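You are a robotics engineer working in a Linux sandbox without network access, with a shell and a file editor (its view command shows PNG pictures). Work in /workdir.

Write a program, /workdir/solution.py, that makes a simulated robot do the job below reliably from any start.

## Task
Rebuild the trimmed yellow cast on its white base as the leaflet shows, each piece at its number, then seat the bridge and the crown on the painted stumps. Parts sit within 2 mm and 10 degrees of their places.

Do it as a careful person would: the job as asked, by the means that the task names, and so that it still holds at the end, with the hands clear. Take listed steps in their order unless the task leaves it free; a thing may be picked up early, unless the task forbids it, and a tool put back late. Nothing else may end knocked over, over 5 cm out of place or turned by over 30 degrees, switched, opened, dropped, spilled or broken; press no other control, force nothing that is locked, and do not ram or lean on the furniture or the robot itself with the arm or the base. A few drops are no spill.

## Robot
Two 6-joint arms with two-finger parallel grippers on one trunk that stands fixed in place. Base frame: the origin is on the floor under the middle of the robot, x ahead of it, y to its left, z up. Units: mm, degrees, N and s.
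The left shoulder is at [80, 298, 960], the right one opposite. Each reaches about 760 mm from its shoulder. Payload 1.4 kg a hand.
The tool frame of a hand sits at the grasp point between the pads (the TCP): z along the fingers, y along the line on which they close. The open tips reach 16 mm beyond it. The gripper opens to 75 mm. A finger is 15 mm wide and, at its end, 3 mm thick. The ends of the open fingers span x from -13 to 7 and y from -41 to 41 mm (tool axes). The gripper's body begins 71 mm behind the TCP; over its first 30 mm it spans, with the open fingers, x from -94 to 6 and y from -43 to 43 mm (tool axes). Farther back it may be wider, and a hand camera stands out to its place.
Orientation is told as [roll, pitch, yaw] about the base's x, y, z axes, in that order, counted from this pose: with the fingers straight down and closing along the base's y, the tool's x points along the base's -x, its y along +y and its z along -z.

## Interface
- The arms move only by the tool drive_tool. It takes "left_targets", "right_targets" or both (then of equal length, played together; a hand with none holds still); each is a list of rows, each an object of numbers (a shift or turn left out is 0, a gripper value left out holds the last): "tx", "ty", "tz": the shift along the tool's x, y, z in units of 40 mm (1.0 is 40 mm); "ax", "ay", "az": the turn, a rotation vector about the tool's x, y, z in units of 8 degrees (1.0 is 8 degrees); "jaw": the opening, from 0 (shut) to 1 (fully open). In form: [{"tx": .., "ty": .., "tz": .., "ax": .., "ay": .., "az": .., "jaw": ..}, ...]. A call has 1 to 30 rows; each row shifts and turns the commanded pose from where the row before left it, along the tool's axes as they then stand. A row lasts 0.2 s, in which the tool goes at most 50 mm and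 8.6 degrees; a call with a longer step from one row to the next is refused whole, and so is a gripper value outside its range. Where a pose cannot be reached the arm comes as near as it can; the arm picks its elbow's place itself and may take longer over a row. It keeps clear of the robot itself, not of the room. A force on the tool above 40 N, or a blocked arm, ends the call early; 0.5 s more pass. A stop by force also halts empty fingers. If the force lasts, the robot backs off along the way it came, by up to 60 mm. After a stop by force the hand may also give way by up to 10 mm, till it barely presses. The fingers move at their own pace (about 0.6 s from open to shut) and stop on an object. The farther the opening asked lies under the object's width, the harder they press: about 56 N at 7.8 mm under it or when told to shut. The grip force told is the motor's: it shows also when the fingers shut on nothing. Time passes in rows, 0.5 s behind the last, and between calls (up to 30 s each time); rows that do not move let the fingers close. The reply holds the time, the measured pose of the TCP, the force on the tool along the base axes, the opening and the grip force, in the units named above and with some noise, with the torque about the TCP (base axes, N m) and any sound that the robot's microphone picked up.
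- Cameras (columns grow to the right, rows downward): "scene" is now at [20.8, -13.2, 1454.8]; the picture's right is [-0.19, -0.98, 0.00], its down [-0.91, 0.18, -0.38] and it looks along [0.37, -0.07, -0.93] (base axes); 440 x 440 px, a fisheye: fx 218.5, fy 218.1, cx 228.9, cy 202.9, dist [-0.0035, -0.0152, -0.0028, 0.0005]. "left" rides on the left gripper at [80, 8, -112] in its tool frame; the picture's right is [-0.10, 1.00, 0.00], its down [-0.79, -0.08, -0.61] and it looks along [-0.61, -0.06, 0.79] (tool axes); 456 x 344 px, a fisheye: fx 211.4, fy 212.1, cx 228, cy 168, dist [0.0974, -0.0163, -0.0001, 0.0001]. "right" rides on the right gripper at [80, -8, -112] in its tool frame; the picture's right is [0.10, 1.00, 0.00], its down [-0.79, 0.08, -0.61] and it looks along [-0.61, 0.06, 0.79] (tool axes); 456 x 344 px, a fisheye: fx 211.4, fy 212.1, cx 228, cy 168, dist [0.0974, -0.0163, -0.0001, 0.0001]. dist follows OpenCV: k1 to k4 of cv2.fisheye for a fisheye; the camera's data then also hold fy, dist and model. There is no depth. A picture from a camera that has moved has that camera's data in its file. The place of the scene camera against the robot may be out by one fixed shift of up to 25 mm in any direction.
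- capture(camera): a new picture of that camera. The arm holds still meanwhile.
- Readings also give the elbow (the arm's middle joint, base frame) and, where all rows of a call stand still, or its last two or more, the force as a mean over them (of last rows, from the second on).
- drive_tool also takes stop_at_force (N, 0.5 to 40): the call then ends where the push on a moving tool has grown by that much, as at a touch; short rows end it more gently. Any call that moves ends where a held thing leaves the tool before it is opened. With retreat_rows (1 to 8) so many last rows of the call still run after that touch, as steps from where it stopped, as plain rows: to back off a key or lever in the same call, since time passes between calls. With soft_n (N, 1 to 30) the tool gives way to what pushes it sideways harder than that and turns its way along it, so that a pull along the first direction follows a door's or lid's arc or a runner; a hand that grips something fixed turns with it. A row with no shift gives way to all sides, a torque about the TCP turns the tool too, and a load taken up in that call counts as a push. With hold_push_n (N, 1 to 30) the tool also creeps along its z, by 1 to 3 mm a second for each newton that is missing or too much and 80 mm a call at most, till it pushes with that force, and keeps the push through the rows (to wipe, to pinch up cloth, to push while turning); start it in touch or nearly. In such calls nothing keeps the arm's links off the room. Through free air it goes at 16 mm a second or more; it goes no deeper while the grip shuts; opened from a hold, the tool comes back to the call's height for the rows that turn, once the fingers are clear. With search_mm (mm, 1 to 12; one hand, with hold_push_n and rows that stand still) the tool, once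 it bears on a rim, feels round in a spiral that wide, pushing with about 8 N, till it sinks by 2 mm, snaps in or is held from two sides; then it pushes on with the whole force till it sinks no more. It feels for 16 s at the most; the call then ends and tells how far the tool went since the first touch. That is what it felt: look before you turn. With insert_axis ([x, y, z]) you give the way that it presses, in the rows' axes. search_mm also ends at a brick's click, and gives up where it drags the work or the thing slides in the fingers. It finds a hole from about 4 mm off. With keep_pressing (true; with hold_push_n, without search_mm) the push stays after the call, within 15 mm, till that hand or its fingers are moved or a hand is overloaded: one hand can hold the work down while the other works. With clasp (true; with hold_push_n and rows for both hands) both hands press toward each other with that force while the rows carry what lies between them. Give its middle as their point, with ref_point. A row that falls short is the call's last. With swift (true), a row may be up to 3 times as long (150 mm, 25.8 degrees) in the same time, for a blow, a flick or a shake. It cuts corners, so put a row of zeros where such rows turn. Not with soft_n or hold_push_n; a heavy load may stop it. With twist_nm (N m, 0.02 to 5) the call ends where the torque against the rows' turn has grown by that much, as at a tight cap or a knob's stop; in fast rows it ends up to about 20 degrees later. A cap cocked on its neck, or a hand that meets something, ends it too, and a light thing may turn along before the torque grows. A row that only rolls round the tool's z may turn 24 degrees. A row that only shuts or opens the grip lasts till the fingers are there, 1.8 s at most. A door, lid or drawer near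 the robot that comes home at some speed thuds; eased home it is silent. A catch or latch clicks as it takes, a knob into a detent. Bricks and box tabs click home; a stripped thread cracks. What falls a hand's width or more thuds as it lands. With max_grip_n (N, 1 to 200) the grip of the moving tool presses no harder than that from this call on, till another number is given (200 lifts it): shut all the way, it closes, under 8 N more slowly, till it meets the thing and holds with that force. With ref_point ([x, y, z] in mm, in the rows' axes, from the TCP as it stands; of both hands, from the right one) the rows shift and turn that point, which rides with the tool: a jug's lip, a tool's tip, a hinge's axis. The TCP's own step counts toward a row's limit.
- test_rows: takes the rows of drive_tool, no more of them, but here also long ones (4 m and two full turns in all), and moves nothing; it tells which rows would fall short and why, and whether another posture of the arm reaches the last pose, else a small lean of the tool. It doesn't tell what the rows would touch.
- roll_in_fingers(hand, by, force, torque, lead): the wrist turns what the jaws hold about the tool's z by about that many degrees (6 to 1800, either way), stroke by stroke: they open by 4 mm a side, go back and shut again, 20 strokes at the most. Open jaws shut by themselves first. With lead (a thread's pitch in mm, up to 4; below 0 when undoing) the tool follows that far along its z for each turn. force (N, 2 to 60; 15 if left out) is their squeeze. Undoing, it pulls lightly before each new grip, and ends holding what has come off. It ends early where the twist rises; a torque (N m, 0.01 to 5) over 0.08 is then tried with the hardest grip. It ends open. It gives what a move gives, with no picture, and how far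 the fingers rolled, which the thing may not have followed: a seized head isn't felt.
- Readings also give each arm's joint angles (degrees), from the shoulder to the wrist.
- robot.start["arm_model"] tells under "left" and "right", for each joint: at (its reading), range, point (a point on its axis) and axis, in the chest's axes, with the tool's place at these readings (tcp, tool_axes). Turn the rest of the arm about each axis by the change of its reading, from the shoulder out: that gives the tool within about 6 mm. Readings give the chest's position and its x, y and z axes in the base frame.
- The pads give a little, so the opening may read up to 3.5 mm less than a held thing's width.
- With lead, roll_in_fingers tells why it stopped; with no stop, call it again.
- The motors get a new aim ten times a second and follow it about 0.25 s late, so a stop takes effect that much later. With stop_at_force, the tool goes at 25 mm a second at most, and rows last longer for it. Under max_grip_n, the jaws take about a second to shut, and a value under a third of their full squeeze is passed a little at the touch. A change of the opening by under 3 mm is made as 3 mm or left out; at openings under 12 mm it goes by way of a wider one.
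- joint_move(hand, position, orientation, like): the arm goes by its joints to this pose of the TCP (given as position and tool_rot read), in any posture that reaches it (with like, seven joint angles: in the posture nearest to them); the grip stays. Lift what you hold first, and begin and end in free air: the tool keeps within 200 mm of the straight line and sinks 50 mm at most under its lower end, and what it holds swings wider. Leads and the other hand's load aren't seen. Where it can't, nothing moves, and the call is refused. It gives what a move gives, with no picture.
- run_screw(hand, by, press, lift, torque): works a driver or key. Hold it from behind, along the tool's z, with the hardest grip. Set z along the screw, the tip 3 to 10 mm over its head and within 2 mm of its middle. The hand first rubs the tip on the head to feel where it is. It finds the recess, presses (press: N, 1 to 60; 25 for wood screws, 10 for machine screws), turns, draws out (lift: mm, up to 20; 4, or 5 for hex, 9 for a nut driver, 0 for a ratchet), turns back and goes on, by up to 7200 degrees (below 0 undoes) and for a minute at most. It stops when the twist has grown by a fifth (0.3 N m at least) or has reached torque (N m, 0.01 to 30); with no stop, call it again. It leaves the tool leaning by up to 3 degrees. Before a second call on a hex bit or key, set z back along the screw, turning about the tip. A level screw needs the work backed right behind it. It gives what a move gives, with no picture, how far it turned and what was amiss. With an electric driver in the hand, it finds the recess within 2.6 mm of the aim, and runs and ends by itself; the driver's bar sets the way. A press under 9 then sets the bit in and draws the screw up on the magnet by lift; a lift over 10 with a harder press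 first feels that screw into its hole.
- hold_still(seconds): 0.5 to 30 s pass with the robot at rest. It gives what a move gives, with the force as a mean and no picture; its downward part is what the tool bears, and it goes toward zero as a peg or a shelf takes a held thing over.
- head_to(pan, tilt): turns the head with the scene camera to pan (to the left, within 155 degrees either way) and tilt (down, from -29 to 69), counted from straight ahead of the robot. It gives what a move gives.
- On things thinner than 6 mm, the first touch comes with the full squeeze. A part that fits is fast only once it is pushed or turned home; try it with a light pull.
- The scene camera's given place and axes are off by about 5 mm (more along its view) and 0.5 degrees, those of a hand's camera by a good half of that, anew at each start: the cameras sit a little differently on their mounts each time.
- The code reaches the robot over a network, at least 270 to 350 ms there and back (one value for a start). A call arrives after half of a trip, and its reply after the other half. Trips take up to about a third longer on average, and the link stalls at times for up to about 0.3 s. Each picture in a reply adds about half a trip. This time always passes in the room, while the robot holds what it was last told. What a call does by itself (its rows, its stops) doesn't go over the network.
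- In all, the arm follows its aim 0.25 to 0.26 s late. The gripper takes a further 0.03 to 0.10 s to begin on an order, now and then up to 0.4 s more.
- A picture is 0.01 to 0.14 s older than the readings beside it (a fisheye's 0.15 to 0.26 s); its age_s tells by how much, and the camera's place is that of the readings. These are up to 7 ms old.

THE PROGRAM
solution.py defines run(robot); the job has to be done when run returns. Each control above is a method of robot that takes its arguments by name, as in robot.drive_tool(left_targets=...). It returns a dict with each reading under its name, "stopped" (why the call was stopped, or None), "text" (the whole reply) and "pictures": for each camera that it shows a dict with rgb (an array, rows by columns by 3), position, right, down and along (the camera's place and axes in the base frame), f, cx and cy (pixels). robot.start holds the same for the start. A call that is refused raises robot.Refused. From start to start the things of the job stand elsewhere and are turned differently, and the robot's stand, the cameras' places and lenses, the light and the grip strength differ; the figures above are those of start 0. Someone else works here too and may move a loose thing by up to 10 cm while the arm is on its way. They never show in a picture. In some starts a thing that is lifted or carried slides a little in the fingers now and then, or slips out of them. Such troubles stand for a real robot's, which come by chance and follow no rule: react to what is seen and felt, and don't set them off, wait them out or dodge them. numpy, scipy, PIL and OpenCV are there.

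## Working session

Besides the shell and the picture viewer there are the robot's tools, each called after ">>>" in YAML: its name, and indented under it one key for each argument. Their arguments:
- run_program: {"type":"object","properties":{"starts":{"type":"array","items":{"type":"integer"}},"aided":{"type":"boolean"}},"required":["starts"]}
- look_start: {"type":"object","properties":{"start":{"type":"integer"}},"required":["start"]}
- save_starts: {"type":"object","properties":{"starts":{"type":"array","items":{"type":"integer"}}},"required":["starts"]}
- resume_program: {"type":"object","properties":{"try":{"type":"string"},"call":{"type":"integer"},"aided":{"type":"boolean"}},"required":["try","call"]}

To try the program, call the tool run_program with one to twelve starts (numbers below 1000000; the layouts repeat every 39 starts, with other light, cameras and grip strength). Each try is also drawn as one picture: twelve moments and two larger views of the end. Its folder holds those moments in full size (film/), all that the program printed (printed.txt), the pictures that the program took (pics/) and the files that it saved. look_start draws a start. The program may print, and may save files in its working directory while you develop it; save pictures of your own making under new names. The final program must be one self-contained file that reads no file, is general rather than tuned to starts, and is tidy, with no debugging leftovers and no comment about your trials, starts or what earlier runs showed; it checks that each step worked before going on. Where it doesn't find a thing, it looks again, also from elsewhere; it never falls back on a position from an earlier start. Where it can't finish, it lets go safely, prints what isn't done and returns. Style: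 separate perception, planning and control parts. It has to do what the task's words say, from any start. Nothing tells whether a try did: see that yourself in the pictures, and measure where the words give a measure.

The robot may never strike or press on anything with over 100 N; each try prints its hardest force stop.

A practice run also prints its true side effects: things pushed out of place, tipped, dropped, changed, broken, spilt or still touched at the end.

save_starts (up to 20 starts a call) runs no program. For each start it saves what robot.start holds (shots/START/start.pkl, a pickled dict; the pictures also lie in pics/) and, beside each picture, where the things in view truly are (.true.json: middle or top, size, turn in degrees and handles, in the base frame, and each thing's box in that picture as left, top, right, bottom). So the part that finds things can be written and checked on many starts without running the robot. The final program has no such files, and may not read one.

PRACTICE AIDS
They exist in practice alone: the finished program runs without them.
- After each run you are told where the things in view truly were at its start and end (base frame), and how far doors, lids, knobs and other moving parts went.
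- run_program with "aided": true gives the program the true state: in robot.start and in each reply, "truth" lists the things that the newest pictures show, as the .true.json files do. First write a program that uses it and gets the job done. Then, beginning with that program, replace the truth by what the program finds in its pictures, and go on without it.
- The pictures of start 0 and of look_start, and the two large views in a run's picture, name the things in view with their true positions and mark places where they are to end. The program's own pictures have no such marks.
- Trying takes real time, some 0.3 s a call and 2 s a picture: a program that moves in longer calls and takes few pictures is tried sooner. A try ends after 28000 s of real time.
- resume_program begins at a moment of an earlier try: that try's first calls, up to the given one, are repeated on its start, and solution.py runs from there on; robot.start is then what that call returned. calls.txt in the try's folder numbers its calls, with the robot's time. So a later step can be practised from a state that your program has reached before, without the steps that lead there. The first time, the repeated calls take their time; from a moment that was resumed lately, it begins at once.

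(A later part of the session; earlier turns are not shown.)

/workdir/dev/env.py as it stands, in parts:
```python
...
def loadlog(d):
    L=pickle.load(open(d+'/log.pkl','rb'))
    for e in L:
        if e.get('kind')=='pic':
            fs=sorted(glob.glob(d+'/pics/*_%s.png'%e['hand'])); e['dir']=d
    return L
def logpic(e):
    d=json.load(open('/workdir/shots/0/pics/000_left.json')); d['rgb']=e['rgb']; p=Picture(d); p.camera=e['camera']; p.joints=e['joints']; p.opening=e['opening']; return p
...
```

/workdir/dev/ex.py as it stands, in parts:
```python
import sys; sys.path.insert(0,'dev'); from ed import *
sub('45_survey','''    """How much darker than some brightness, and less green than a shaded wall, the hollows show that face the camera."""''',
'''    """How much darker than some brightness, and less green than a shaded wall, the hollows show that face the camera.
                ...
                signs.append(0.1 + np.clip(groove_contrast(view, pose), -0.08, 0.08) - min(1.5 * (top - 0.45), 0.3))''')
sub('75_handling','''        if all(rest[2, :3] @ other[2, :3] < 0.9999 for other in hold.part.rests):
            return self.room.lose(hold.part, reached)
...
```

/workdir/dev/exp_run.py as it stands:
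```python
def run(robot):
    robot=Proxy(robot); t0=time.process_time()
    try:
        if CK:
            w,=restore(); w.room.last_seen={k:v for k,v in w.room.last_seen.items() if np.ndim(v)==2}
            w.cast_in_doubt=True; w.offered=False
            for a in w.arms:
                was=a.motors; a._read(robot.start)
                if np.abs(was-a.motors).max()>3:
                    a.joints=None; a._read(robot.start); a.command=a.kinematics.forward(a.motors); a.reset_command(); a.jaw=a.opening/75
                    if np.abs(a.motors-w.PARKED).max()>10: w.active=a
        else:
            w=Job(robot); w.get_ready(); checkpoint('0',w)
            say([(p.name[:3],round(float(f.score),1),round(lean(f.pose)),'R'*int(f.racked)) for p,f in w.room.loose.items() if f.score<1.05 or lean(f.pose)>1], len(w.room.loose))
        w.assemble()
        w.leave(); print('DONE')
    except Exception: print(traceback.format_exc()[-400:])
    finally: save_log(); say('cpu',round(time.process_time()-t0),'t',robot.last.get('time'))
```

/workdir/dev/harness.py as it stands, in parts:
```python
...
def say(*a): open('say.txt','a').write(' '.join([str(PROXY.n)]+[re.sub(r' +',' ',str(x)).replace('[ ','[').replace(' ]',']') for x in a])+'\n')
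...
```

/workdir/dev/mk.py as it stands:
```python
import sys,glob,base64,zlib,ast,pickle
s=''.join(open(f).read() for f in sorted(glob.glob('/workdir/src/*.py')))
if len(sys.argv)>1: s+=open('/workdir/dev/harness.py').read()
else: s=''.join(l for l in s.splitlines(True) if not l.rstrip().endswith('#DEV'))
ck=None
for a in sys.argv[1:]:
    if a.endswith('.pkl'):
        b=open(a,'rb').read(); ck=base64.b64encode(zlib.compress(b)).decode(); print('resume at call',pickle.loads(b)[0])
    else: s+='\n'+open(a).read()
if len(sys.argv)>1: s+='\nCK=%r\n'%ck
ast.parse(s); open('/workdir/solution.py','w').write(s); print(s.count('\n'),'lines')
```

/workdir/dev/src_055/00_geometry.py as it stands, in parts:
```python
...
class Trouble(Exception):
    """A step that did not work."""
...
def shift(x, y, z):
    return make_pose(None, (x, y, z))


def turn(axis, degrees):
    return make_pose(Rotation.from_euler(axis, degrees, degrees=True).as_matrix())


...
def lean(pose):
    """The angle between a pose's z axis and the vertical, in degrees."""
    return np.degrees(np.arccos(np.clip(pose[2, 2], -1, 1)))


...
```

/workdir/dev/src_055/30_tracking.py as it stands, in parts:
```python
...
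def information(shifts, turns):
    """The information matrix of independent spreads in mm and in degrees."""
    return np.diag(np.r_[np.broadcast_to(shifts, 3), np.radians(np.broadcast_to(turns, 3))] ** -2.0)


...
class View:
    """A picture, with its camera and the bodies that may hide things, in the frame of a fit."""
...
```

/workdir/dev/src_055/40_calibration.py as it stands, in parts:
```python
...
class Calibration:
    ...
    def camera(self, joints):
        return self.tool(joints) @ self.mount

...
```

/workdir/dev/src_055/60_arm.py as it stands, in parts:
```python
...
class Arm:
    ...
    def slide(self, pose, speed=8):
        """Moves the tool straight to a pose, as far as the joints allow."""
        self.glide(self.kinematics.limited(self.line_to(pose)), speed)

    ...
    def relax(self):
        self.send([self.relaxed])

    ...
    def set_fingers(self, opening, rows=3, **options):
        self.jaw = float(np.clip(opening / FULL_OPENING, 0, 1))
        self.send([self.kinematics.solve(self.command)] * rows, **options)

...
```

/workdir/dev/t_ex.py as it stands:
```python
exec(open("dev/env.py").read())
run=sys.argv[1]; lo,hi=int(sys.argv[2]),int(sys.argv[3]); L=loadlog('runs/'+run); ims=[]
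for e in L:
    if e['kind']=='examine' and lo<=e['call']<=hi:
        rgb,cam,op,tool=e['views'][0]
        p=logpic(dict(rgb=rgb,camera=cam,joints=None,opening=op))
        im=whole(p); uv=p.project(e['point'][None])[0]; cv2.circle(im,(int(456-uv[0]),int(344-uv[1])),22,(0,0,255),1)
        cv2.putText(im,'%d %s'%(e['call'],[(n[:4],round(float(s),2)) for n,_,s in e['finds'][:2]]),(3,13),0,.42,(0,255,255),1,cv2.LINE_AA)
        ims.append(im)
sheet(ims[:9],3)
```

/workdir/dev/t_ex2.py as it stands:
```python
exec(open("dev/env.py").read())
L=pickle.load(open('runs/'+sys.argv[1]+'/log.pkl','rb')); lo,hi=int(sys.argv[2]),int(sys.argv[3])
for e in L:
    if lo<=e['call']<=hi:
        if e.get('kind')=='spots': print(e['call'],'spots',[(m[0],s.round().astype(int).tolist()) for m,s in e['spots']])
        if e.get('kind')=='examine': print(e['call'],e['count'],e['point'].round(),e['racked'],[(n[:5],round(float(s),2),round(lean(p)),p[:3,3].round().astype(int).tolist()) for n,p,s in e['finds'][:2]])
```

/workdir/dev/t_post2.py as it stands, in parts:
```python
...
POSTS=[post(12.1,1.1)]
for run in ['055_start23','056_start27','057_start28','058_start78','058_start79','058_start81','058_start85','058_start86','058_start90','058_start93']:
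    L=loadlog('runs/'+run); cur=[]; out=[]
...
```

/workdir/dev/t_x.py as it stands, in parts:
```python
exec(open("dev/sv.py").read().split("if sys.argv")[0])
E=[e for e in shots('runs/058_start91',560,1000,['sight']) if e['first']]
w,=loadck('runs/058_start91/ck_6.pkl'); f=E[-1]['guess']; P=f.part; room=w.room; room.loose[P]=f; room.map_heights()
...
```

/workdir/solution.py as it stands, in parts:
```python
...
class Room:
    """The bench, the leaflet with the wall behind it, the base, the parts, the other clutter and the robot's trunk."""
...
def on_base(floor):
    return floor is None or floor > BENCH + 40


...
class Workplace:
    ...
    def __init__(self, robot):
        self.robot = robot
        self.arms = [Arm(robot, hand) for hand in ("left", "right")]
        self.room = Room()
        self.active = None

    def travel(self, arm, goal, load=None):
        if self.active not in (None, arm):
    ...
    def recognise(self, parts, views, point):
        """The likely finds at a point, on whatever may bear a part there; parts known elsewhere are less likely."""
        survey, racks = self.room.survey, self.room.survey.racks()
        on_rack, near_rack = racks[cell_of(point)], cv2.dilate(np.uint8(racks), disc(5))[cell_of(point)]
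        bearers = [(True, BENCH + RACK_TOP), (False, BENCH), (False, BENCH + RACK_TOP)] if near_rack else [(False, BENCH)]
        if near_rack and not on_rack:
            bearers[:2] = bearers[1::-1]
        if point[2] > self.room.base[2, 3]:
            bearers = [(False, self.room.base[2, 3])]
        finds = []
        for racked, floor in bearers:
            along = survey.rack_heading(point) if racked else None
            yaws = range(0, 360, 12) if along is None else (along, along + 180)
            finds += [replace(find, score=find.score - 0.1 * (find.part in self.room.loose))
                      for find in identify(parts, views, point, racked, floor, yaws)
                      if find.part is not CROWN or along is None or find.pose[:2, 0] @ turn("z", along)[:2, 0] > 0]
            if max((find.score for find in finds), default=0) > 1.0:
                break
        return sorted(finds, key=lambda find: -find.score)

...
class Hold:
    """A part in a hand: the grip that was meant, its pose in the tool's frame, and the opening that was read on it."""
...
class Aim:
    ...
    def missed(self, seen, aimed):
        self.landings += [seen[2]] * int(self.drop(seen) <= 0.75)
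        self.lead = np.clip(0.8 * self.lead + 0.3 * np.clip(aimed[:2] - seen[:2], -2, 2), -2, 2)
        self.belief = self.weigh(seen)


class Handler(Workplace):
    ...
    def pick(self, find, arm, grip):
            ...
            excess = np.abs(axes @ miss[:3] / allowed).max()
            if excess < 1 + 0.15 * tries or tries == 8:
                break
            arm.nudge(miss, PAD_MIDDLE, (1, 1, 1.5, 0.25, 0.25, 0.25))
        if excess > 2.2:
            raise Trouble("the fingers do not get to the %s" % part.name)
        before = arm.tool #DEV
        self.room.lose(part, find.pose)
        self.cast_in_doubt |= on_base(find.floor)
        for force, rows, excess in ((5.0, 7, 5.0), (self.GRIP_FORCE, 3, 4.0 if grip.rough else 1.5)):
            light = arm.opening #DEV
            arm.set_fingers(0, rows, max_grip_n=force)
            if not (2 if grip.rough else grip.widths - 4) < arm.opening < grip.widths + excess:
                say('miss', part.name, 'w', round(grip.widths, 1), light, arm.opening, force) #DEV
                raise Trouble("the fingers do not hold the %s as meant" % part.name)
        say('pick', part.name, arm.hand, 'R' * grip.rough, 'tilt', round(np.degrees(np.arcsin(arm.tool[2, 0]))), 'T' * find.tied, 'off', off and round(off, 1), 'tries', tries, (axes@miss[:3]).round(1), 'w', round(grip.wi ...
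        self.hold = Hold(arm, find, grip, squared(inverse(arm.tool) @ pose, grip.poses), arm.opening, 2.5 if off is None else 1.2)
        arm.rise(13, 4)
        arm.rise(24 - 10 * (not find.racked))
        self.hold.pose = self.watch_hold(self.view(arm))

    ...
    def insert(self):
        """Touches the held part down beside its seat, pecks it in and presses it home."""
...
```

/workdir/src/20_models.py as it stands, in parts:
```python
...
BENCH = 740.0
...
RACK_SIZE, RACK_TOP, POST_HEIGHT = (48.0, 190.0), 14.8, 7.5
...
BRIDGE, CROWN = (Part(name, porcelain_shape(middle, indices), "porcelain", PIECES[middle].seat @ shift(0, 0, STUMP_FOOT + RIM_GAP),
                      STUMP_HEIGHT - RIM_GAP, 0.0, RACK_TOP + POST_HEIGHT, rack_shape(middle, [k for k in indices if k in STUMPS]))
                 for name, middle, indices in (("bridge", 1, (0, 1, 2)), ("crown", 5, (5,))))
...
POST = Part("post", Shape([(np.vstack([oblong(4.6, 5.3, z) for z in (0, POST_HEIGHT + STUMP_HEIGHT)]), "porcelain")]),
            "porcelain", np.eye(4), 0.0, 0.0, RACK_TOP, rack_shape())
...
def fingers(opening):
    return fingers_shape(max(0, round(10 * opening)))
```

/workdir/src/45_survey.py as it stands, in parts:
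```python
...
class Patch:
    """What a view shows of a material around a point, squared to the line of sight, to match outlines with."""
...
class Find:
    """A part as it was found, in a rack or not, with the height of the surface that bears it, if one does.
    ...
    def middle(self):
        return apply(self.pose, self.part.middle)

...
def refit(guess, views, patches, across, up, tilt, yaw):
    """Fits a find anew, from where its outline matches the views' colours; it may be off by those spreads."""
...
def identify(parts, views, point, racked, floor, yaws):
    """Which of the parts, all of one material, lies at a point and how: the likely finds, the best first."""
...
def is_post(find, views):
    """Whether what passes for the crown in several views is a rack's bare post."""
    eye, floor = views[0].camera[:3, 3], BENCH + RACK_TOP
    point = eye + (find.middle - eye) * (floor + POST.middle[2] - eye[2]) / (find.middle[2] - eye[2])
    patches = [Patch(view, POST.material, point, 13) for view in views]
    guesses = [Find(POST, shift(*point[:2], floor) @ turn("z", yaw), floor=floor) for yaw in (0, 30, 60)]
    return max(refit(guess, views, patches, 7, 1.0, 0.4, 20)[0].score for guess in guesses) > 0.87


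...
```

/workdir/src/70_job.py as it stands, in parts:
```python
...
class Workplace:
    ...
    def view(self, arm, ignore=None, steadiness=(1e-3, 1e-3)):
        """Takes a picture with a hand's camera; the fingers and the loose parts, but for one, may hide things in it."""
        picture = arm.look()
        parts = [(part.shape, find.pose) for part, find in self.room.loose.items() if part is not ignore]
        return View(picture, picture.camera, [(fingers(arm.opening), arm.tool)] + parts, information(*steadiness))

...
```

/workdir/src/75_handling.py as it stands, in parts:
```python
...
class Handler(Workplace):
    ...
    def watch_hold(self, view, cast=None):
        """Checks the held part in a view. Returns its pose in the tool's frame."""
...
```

```bash
cd /workdir && cat > dev/exp_f2.py <<'E'
_pick=Handler.pick; _go=Handler.let_go; FLAGS={}
def pick(self,find,arm,grip):
    _pick(self,find,arm,grip)
    if not FLAGS.get('drop'):
        FLAGS['drop']=1; arm.slide(shift(8,-14,-12)@arm.tool); arm.set_fingers(20); arm.set_fingers(0); say('DROPPED'); self.watch_hold(self.view(arm))
def let_go(self,play):
    if self.offered and not FLAGS.get('go'):
        FLAGS['go']=1; self.hold.arm.relax(); self.hold=None; raise Trouble('injected')
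    _go(self,play)
Handler.pick=pick; Handler.let_go=let_go
E
cat dev/exp_run.py >> dev/exp_f2.py; python dev/mk.py dev/exp_f2.py runs/059_start91/ck_8.pkl; sed -n '807,811p' runs/059_start91/calls.txt
```

```text
resume at call 613
3238 lines
807 1877.0 s drive_tool
808 1882.6 s drive_tool
809 1882.9 s capture
810 1894.9 s drive_tool
811 1895.9 s joint_move
```

>>> resume_program:
  try: "059_start91"
  call: 809
  aided: true

```text
start 91: the program ran to its end; ended at 3379 s after 555 calls; force stops 0; side effects: none; picture: runs/060_start91/film.png
truly, at the start (base frame, mm): white cast base middle [471.0, 55.0, 767.0], turned -47.0 degrees; red die middle [340.0, 10.0, 754.0], turned 26.0 degrees; gap piece middle [457.0, 157.0, 751.0], turned -105.0 degrees; blue die middle [396.0, -28.0, 754.0], turned 83.0 degrees; short front piece middle [315.0, 129.0, 760.0], turned -49.0 degrees; long front piece middle [492.0, -212.0, 755.0], turned -9.0 degrees; green die middle [358.0, -44.0, 754.0], turned -132.0 degrees; molar piece middle [451.0, -167.0, 745.0], turned 137.0 degrees; porcelain bridge middle [371.0, 180.0, 766.0], turned -49.0 degrees; wooden die rack middle [314.0, 129.0, 753.0], turned -49.0 degrees; bur stand middle [568.0, -165.0, 751.0], turned -45.0 degrees; wooden die rack middle [491.0, -60.0, 753.0], turned -45.0 degrees
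truly, at the end (base frame, mm): white cast base middle [470.0, 56.0, 767.0], turned -47.0 degrees; red die middle [462.0, 83.0, 798.0], turned -133.0 degrees; gap piece middle [456.0, 75.0, 795.0], turned -125.0 degrees; blue die middle [451.0, 67.0, 798.0], turned -115.0 degrees; short front piece middle [449.0, 51.0, 799.0], turned -81.0 degrees; long front piece middle [467.0, 35.0, 799.0], turned 0.0 degrees; molar piece middle [497.0, 46.0, 799.0], turned 37.0 degrees; porcelain bridge middle [457.0, 76.0, 812.0], turned -124.0 degrees; porcelain crown middle [488.0, 40.0, 812.0], turned -149.0 degrees
Trouble: the crown has left the fingers
Trouble: the fingers do not hold the crown as meant
Trouble: the fingers do not hold the crown as meant
Trouble: the fingers do not hold the crown as meant
Trouble: the fingers do not hold the crown as meant
Trouble: the fingers do not hold the crown as meant
Trouble: the right arm was stopped: stopped in row 4 (right hand): the held thing left the tool; the commanded pose is now the measured one
Trouble: the crown is not where it was
Trouble: injected
DONE
```

```bash
cd /workdir && cut -c1-200 runs/060_start91/say.txt | head -40;  python dev/t_ex2.py 060_start91 613 1300 | cut -c1-190 | head -50
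```

```text
617 review long  0.5 0.71
620 check [0.8 -1.1 1.2 -0.7] 1.53
643 pick crown left  tilt -22  off 2.3 tries 2 [0.1 -1.4 -0.5] w 10.3 9.4 9.0 F 19.6 sc 1.13 sank [-1.1 0.8 1.]
649 DROPPED
650
682 miss crown w 10.3 24.8 0.0 5.0
682
726 miss crown w 10.3 24.0 0.0 5.0
726
757 miss crown w 10.3 24.0 0.0 5.0
757
794 miss crown w 10.3 24.0 0.0 5.0
794
848 miss crown w 9.7 24.0 0.0 5.0
848
885 pick crown right  tilt -23  off 0.3 tries 0 [1.8 0.2 -0.] w 10.3 9.1 8.3 F 35.8 sc 1.15 sank [1.1 0.7 0.7]
895 put 27 [0.5 0.] 1 [2. -0.3 4.2 -0.3 -0.2 0.5] -0.8
947 pick crown right  tilt -46  off 1.7 tries 1 [0. -0.3 -0.1] w 10.3 9.1 8.6 F 21.6 sc 0.78 sank [0. 0. 0.4]
949
994 pick crown right  tilt 25  off 2.1 tries 0 [0.6 -1. 0.6] w 9.7 9.1 8.3 F 36.1 sc 1.20 sank [0. 0. -0.1]
1004 put 112 [0. 0.9] 1 [-0.4 -1.4 1.8 0.1 -0. -0.7] 0.3
1034
1074 pick crown left  tilt -42  off 3.6 tries 1 [0.4 -0.4 0.8] w 9.7 9.0 8.6 F 21.5 sc 0.82 sank [-0.1 0. -0.2]
1085 put 27 [0. 0.5] 1 [7.7 1.2 1.9 -0.2 -0.4 -0.] 0.7
1133 pick crown left  tilt -23  off 1.1 tries 1 [-0.3 -0.1 0.8] w 10.3 9.4 9.0 F 20.5 sc 1.18 sank [0.1 0.1 0.3]
1153 in  [0.6 -3.4 8.3] [-3.5 1.4 2.8] P[-3.8 0.6 2.2] P[-3.7 0.6 1.9] aim [-2.3 -0.1 6.1] h 0.5 [0.1 1.3 1.5]
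1154
1161 check [0.6 0.4 -0.6 0.3] 1.22
1161 CK 9
1168 cpu 183 t 3378.8
663 spots [('p', [517, -39, 766]), ('p', [553, 30, 744]), ('p', [571, 12, 744]), ('p', [427, -114, 766]), ('p', [409, -114, 744]), ('p', [514, -9, 744]), ('p', [511, -126, 744])]
665 0 [517. -39. 766.] True [('crown', 1.15, 0, [515, -41, 762])]
667 1 [515. -41. 766.] False [('crown', 1.01, 75, [521, -42, 744]), ('crown', 1.01, 75, [521, -43, 744])]
669 2 [518. -40. 745.] False []
671 2 [518. -40. 745.] True [('crown', 1.01, 0, [517, -44, 762])]
696 spots [('p', [511, -45, 766]), ('p', [598, -42, 744]), ('p', [559, 12, 744]), ('p', [508, -15, 744]), ('p', [535, -102, 744])]
698 0 [511. -45. 766.] True [('crown', 1.25, 0, [509, -48, 762])]
700 1 [509. -48. 766.] False []
703 1 [509. -48. 766.] True [('crown', 1.16, 0, [511, -49, 762])]
740 spots [('y', [511, 96, 757]), ('p', [508, -48, 766]), ('p', [553, -21, 766])]
742 0 [508. -48. 766.] True [('crown', 1.25, 0, [507, -49, 762])]
744 1 [507. -49. 766.] True [('crown', 1.16, 0, [507, -51, 762])]
771 spots [('p', [511, -57, 766]), ('p', [538, -105, 744]), ('p', [505, -33, 744])]
773 0 [511. -57. 766.] True [('crown', 1.13, 0, [507, -61, 762])]
775 1 [507. -61. 766.] False []
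778 1 [507. -61. 766.] True [('crown', 1.06, 0, [509, -61, 762])]
808 spots [('p', [508, -60, 766]), ('p', [538, -105, 744])]
810 0 [508. -60. 766.] True [('crown', 0.98, 0, [503, -56, 762]), ('crown', 0.92, 0, [514, -61, 755])]
813 1 [503. -56. 766.] False [('crown', 1.04, 0, [510, -60, 755]), ('crown', 1.0, 0, [511, -60, 755])]
816 2 [510. -60. 758.] False []
818 2 [510. -60. 758.] False []
820 0 [ 538. -105.  744.] False []
820 spots [('y', [478, 102, 746]), ('y', [433, 87, 757]), ('y', [493, 96, 757]), ('y', [511, 96, 757]), ('p', [373, 180, 766]), ('p', [508, -60, 766]), ('p', [367, 195, 766]), ('p', [709, -1
822 0 [373. 180. 766.] True [('crown', 1.02, 0, [363, 188, 762])]
824 1 [363. 188. 766.] False []
827 1 [363. 188. 766.] False []
829 0 [508. -60. 766.] True [('crown', 1.14, 0, [506, -64, 762])]
831 1 [506. -64. 766.] False []
834 1 [506. -64. 766.] True [('crown', 1.15, 0, [506, -64, 762])]
862 spots [('p', [508, -60, 766]), ('p', [538, -105, 744]), ('p', [598, -48, 744])]
864 0 [508. -60. 766.] True [('crown', 0.99, 0, [504, -56, 762]), ('crown', 0.95, 0, [514, -61, 755])]
867 1 [504. -56. 766.] False []
870 1 [504. -56. 766.] False [('crown', 1.08, 87, [509, -54, 760]), ('crown', 1.07, 87, [509, -54, 760])]
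872 2 [508. -57. 760.] False [('crown', 1.14, 83, [511, -57, 759]), ('crown', 1.13, 82, [511, -57, 759])]
912 spots [('p', [511, -57, 766]), ('p', [397, -24, 744]), ('p', [502, -84, 766]), ('p', [490, -96, 766]), ('p', [436, -138, 766]), ('p', [532, -6, 744])]
914 0 [511. -57. 766.] False [('crown', 1.27, 96, [530, -65, 746]), ('crown', 1.27, 96, [530, -65, 746])]
917 1 [532. -63. 745.] False []
920 1 [532. -63. 745.] False []
922 0 [397. -24. 744.] False [('crown', 1.2, 166, [408, -31, 748]), ('crown', 1.19, 169, [406, -29, 748])]
925 1 [408. -31. 744.] False [('crown', 1.28, 169, [400, -24, 748]), ('crown', 1.27, 170, [400, -24, 748])]
928 2 [400. -24. 744.] False [('crown', 1.36, 171, [399, -25, 748]), ('crown', 1.35, 171, [399, -25, 748])]
930 3 [399. -26. 744.] False [('crown', 1.27, 172, [402, -25, 748]), ('crown', 1.27, 171, [402, -25, 748])]
963 spots [('p', [511, -57, 766]), ('p', [415, -15, 744]), ('p', [496, -93, 766]), ('p', [433, -138, 766]), ('p', [445, -126, 766]), ('p', [508, -81, 766]), ('p', [523, -15, 744])]
965 0 [511. -57. 766.] False [('crown', 1.13, 0, [530, -62, 740]), ('crown', 1.08, 102, [529, -64, 746])]
968 1 [530. -62. 744.] False []
971 1 [530. -62. 744.] False []
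973 0 [415. -15. 744.] False [('crown', 1.2, 173, [425, -20, 747]), ('crown', 1.18, 174, [428, -22, 747])]
976 1 [425. -20. 744.] False [('crown', 1.31, 177, [420, -16, 747]), ('crown', 1.27, 177, [419, -14, 747])]
978 2 [420. -16. 744.] False [('crown', 1.28, 174, [419, -15, 747]), ('crown', 1.28, 174, [422, -15, 747])]
981 3 [419. -15. 744.] False [('crown', 1.26, 174, [418, -18, 747]), ('crown', 1.25, 174, [418, -17, 747])]
```

View /workdir/runs/060_start91/film.png

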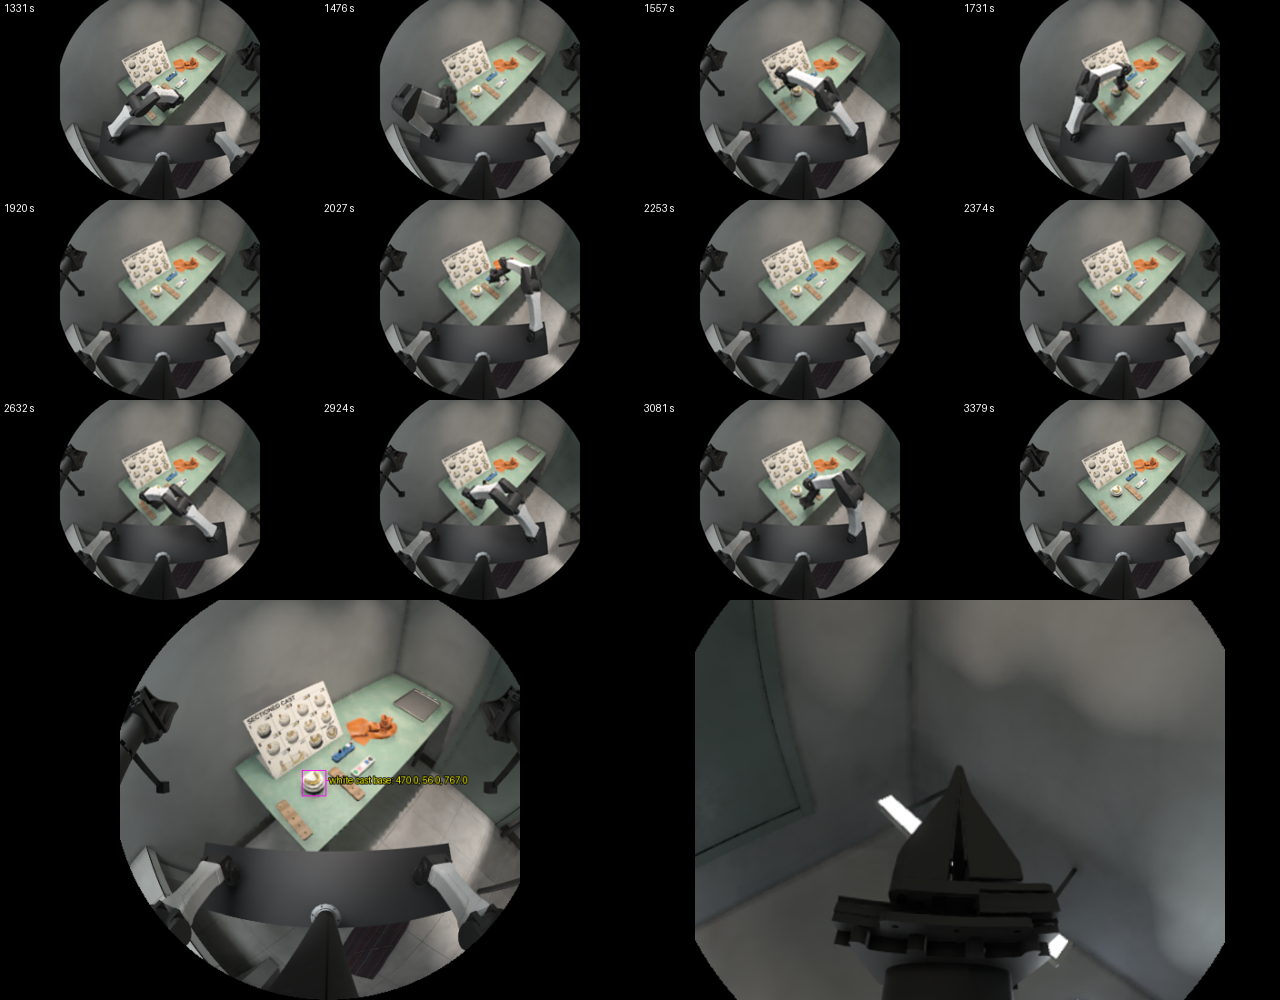

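```bash
cd /workdir && cat > dev/t_post4.py <<'E'
exec(open("dev/env.py").read())
def mkviews(vs): return [View(logpic(dict(rgb=rgb,camera=cam,joints=None,opening=op)),cam,[(fingers(op),tool)],information(2.5,1.0)) for rgb,cam,op,tool in vs]
def pscore(find,views):
    eye, floor = views[0].camera[:3, 3], BENCH + RACK_TOP
    point = eye + (find.middle - eye) * (floor + POST.middle[2] - eye[2]) / (find.middle[2] - eye[2])
    patches = [Patch(view, POST.material, point, 13) for view in views]
    guesses = [Find(POST, shift(*point[:2], floor) @ turn("z", yaw), floor=floor) for yaw in (0, 30, 60)]
    f=max((refit(guess, views, patches, 7, 1.0, 0.4, 20)[0] for guess in guesses),key=lambda f:f.score); return f
L=loadlog('runs/060_start91'); cur=[]
for e in L:
    if e['kind']=='examine' and 660<e['call']<880:
        if e['count']==0: cur=[]
        cur=cur[:e['count']]+e['views']
        if len(cur)>1:
            V=mkviews(cur); pt=e['point']
            a=identify([CROWN],V,pt,True,BENCH+RACK_TOP,(135,315)); b=identify([CROWN],V,pt,False,BENCH+RACK_TOP,range(0,360,12))
            best=max(a[:1]+b[:1],key=lambda f:f.score,default=None)
            if best: p=pscore(best,V); print(e['call'],len(V),'R',[('%.2f'%f.score,f.middle.round()) for f in a[:1]],'top',[('%.2f'%f.score,round(lean(f.pose)),f.middle.round()) for f in b[:1]],'post %.2f'%p.score,p.middle.round())
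E
python dev/t_post4.py | sed 's/array//g' | cut -c1-200; python dev/t_ex.py 060_start91 665 778
```

```text
667 2 R [('1.10', ([515., -42., 766.]))] top [('1.18', 86, ([519., -43., 760.]))] post 0.70 [519. -36. 761.]
669 3 R [('0.95', ([517., -43., 766.]))] top [('1.16', 83, ([517., -42., 760.]))] post 0.88 [521. -34. 761.]
671 3 R [('1.02', ([517., -44., 766.]))] top [('1.14', 81, ([518., -43., 760.]))] post 0.70 [518. -37. 761.]
700 2 R [('1.19', ([510., -48., 766.]))] top [('1.21', 83, ([511., -47., 760.]))] post 0.90 [517. -40. 761.]
703 2 R [('1.15', ([511., -49., 766.]))] top [('1.17', 0, ([512., -46., 758.]))] post 0.88 [519. -41. 761.]
744 2 R [('1.17', ([507., -51., 766.]))] top [('1.22', 77, ([508., -48., 760.]))] post 0.88 [513. -45. 761.]
775 2 R [('1.02', ([510., -61., 766.]))] top [('1.05', 86, ([512., -58., 760.]))] post 0.79 [511. -54. 761.]
778 2 R [('1.06', ([509., -61., 766.]))] top [('1.28', 81, ([510., -61., 760.]))] post 0.85 [513. -57. 761.]
813 2 R [('0.99', ([505., -58., 766.]))] top [('1.02', 0, ([511., -61., 758.]))] post 0.88 [511. -60. 761.]
816 3 R [('0.96', ([508., -60., 766.]))] top [('1.19', 90, ([509., -59., 760.]))] post 0.89 [511. -61. 761.]
818 3 R [('0.92', ([507., -59., 766.]))] top [('1.07', 0, ([510., -61., 758.]))] post 0.85 [513. -59. 761.]
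824 2 R [('0.77', ([366., 188., 766.]))] top [('1.05', 86, ([367., 187., 760.]))] post 1.11 [368. 188. 761.]
827 2 R [('0.98', ([366., 189., 766.]))] top [('1.15', 93, ([367., 189., 760.]))] post 1.14 [367. 190. 761.]
831 2 R [('1.06', ([509., -64., 766.]))] top [('1.05', 97, ([509., -63., 760.]))] post 0.94 [513. -57. 761.]
834 2 R [('1.20', ([507., -64., 766.]))] top [('1.23', 87, ([507., -64., 760.]))] post 0.74 [506. -63. 761.]
867 2 R [('0.92', ([506., -58., 766.]))] top [('1.02', 0, ([511., -61., 758.]))] post 0.85 [512. -59. 761.]
870 2 R [('0.94', ([506., -58., 766.]))] top [('1.12', 94, ([509., -57., 760.]))] post 0.86 [512. -59. 761.]
872 3 R [('0.96', ([507., -57., 766.]))] top [('1.14', 93, ([510., -56., 760.]))] post 0.86 [514. -59. 761.]
```

View /workdir/dev/a.png

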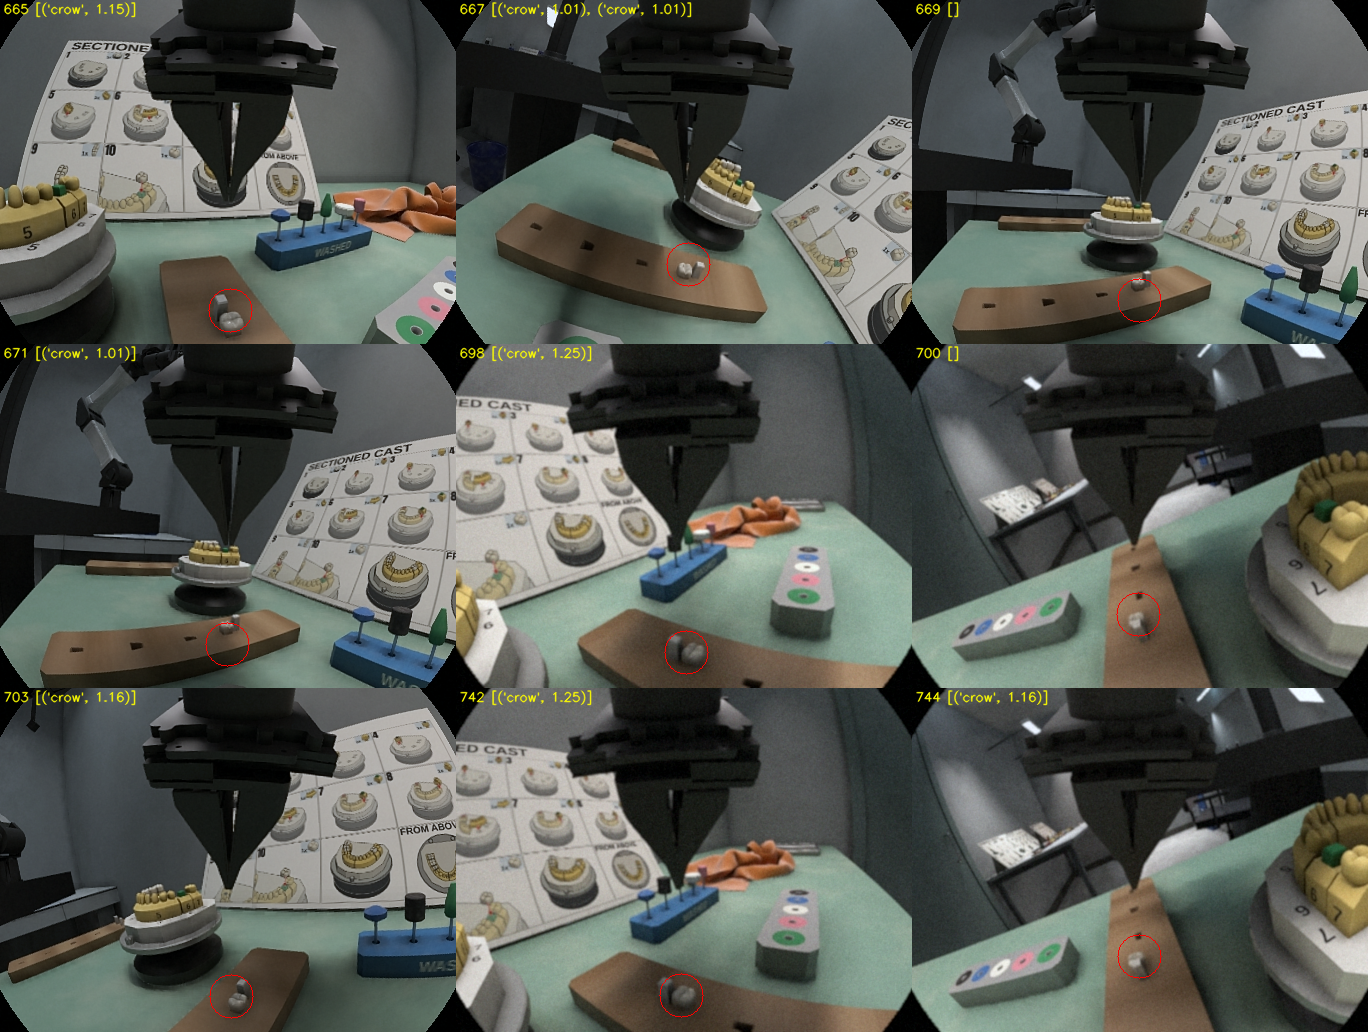

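```bash
cd /workdir && cat > dev/t_post5.py <<'E'
src=open('dev/t_post4.py').read(); exec(src[:src.index("L=loadlog")])
for run in ['058_start78','058_start79','058_start81','058_start85','058_start86','058_start90','058_start91','058_start93']:
    L=loadlog('runs/'+run); cur=[]
    for e in L:
        if e['kind']=='examine':
            if e['count']==0: cur=[]
            cur=cur[:e['count']]+e['views']
            if e['finds'] and len(cur)>1 and e['finds'][0][0]=='crown' and e['racked']:
                V=mkviews(cur); b=identify([CROWN],V,e['point'],False,BENCH+RACK_TOP,range(0,360,12)); print(run,'R %.2f'%e['finds'][0][2],'top %.2f'%b[0].score,round(lean(b[0].pose)))
E
python dev/t_post5.py
```

```text
058_start78 R 1.09 top 1.12 0
058_start79 R 1.16 top 1.12 0
058_start81 R 1.26 top 1.20 0
058_start85 R 1.30 top 1.29 0
058_start85 R 1.29 top 1.20 0
058_start86 R 1.21 top 1.16 0
058_start90 R 1.29 top 1.18 0
058_start91 R 1.24 top 1.15 0
058_start93 R 1.26 top 1.24 0
```

```bash
cd /workdir && cat > /tmp/e2.py <<'E'
import sys; sys.path.insert(0,'dev'); from ed import *
sub('45_survey','for guess in guesses) > 0.87','for guess in guesses) > 0.96')
sub('70_job','''        self.room = Room()
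        self.active = None
''','''        self.room = Room()
        self.active = None
        self.missed = None
''')
sub('70_job','''        """The likely finds at a point, on whatever may bear a part there; parts known elsewhere are less likely."""''',
'''        """The likely finds at a point, on whatever may bear a part there; parts known elsewhere are less likely.

        The crown looks much the same on its post and beside it, so the post comes last if the fingers have just missed it there.
        """''')
sub('70_job','''            bearers[:2] = bearers[1::-1]
''','''            bearers[:2] = bearers[1::-1]
        if on_rack and self.missed and self.missed.racked and self.missed.part is CROWN and CROWN in parts:
            bearers.reverse()
''')
sub('75_handling','''        self.cast_in_doubt |= on_base(find.floor)
''','''        self.cast_in_doubt |= on_base(find.floor)
        self.missed = find
''')
sub('75_handling','''        self.hold = Hold(arm, find, grip,''','''        self.missed = None
        self.hold = Hold(arm, find, grip,''')
E
python /tmp/e2.py && sed -i 's/w.offered=False/w.offered=False; w.missed=None/' dev/exp_run.py && cp -r src dev/src_061 && python dev/mk.py && python - <<'E'
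s=open('/workdir/solution.py').read().split('\n')
print(len(s),max(map(len,s)),sum(len(l)>140 for l in s))
E
grep -n "DEV\|say(\|note(\|PLANS\|shot(" solution.py | head; python -m pyflakes solution.py 2>&1 | head
```

```text
3142 lines
3143 151 4
python3.13: No module named pyflakes
```

```bash
cd /workdir && awk 'length>140{print FILENAME": "FNR": "length}' solution.py; python dev/mk.py dev/exp_run.py; df -h /workdir | tail -1
```

```text
solution.py: 511: 151
solution.py: 1603: 141
solution.py: 1969: 148
solution.py: 2371: 150
3236 lines
/dev/vda        252G  5.1G   77G   7% /
```

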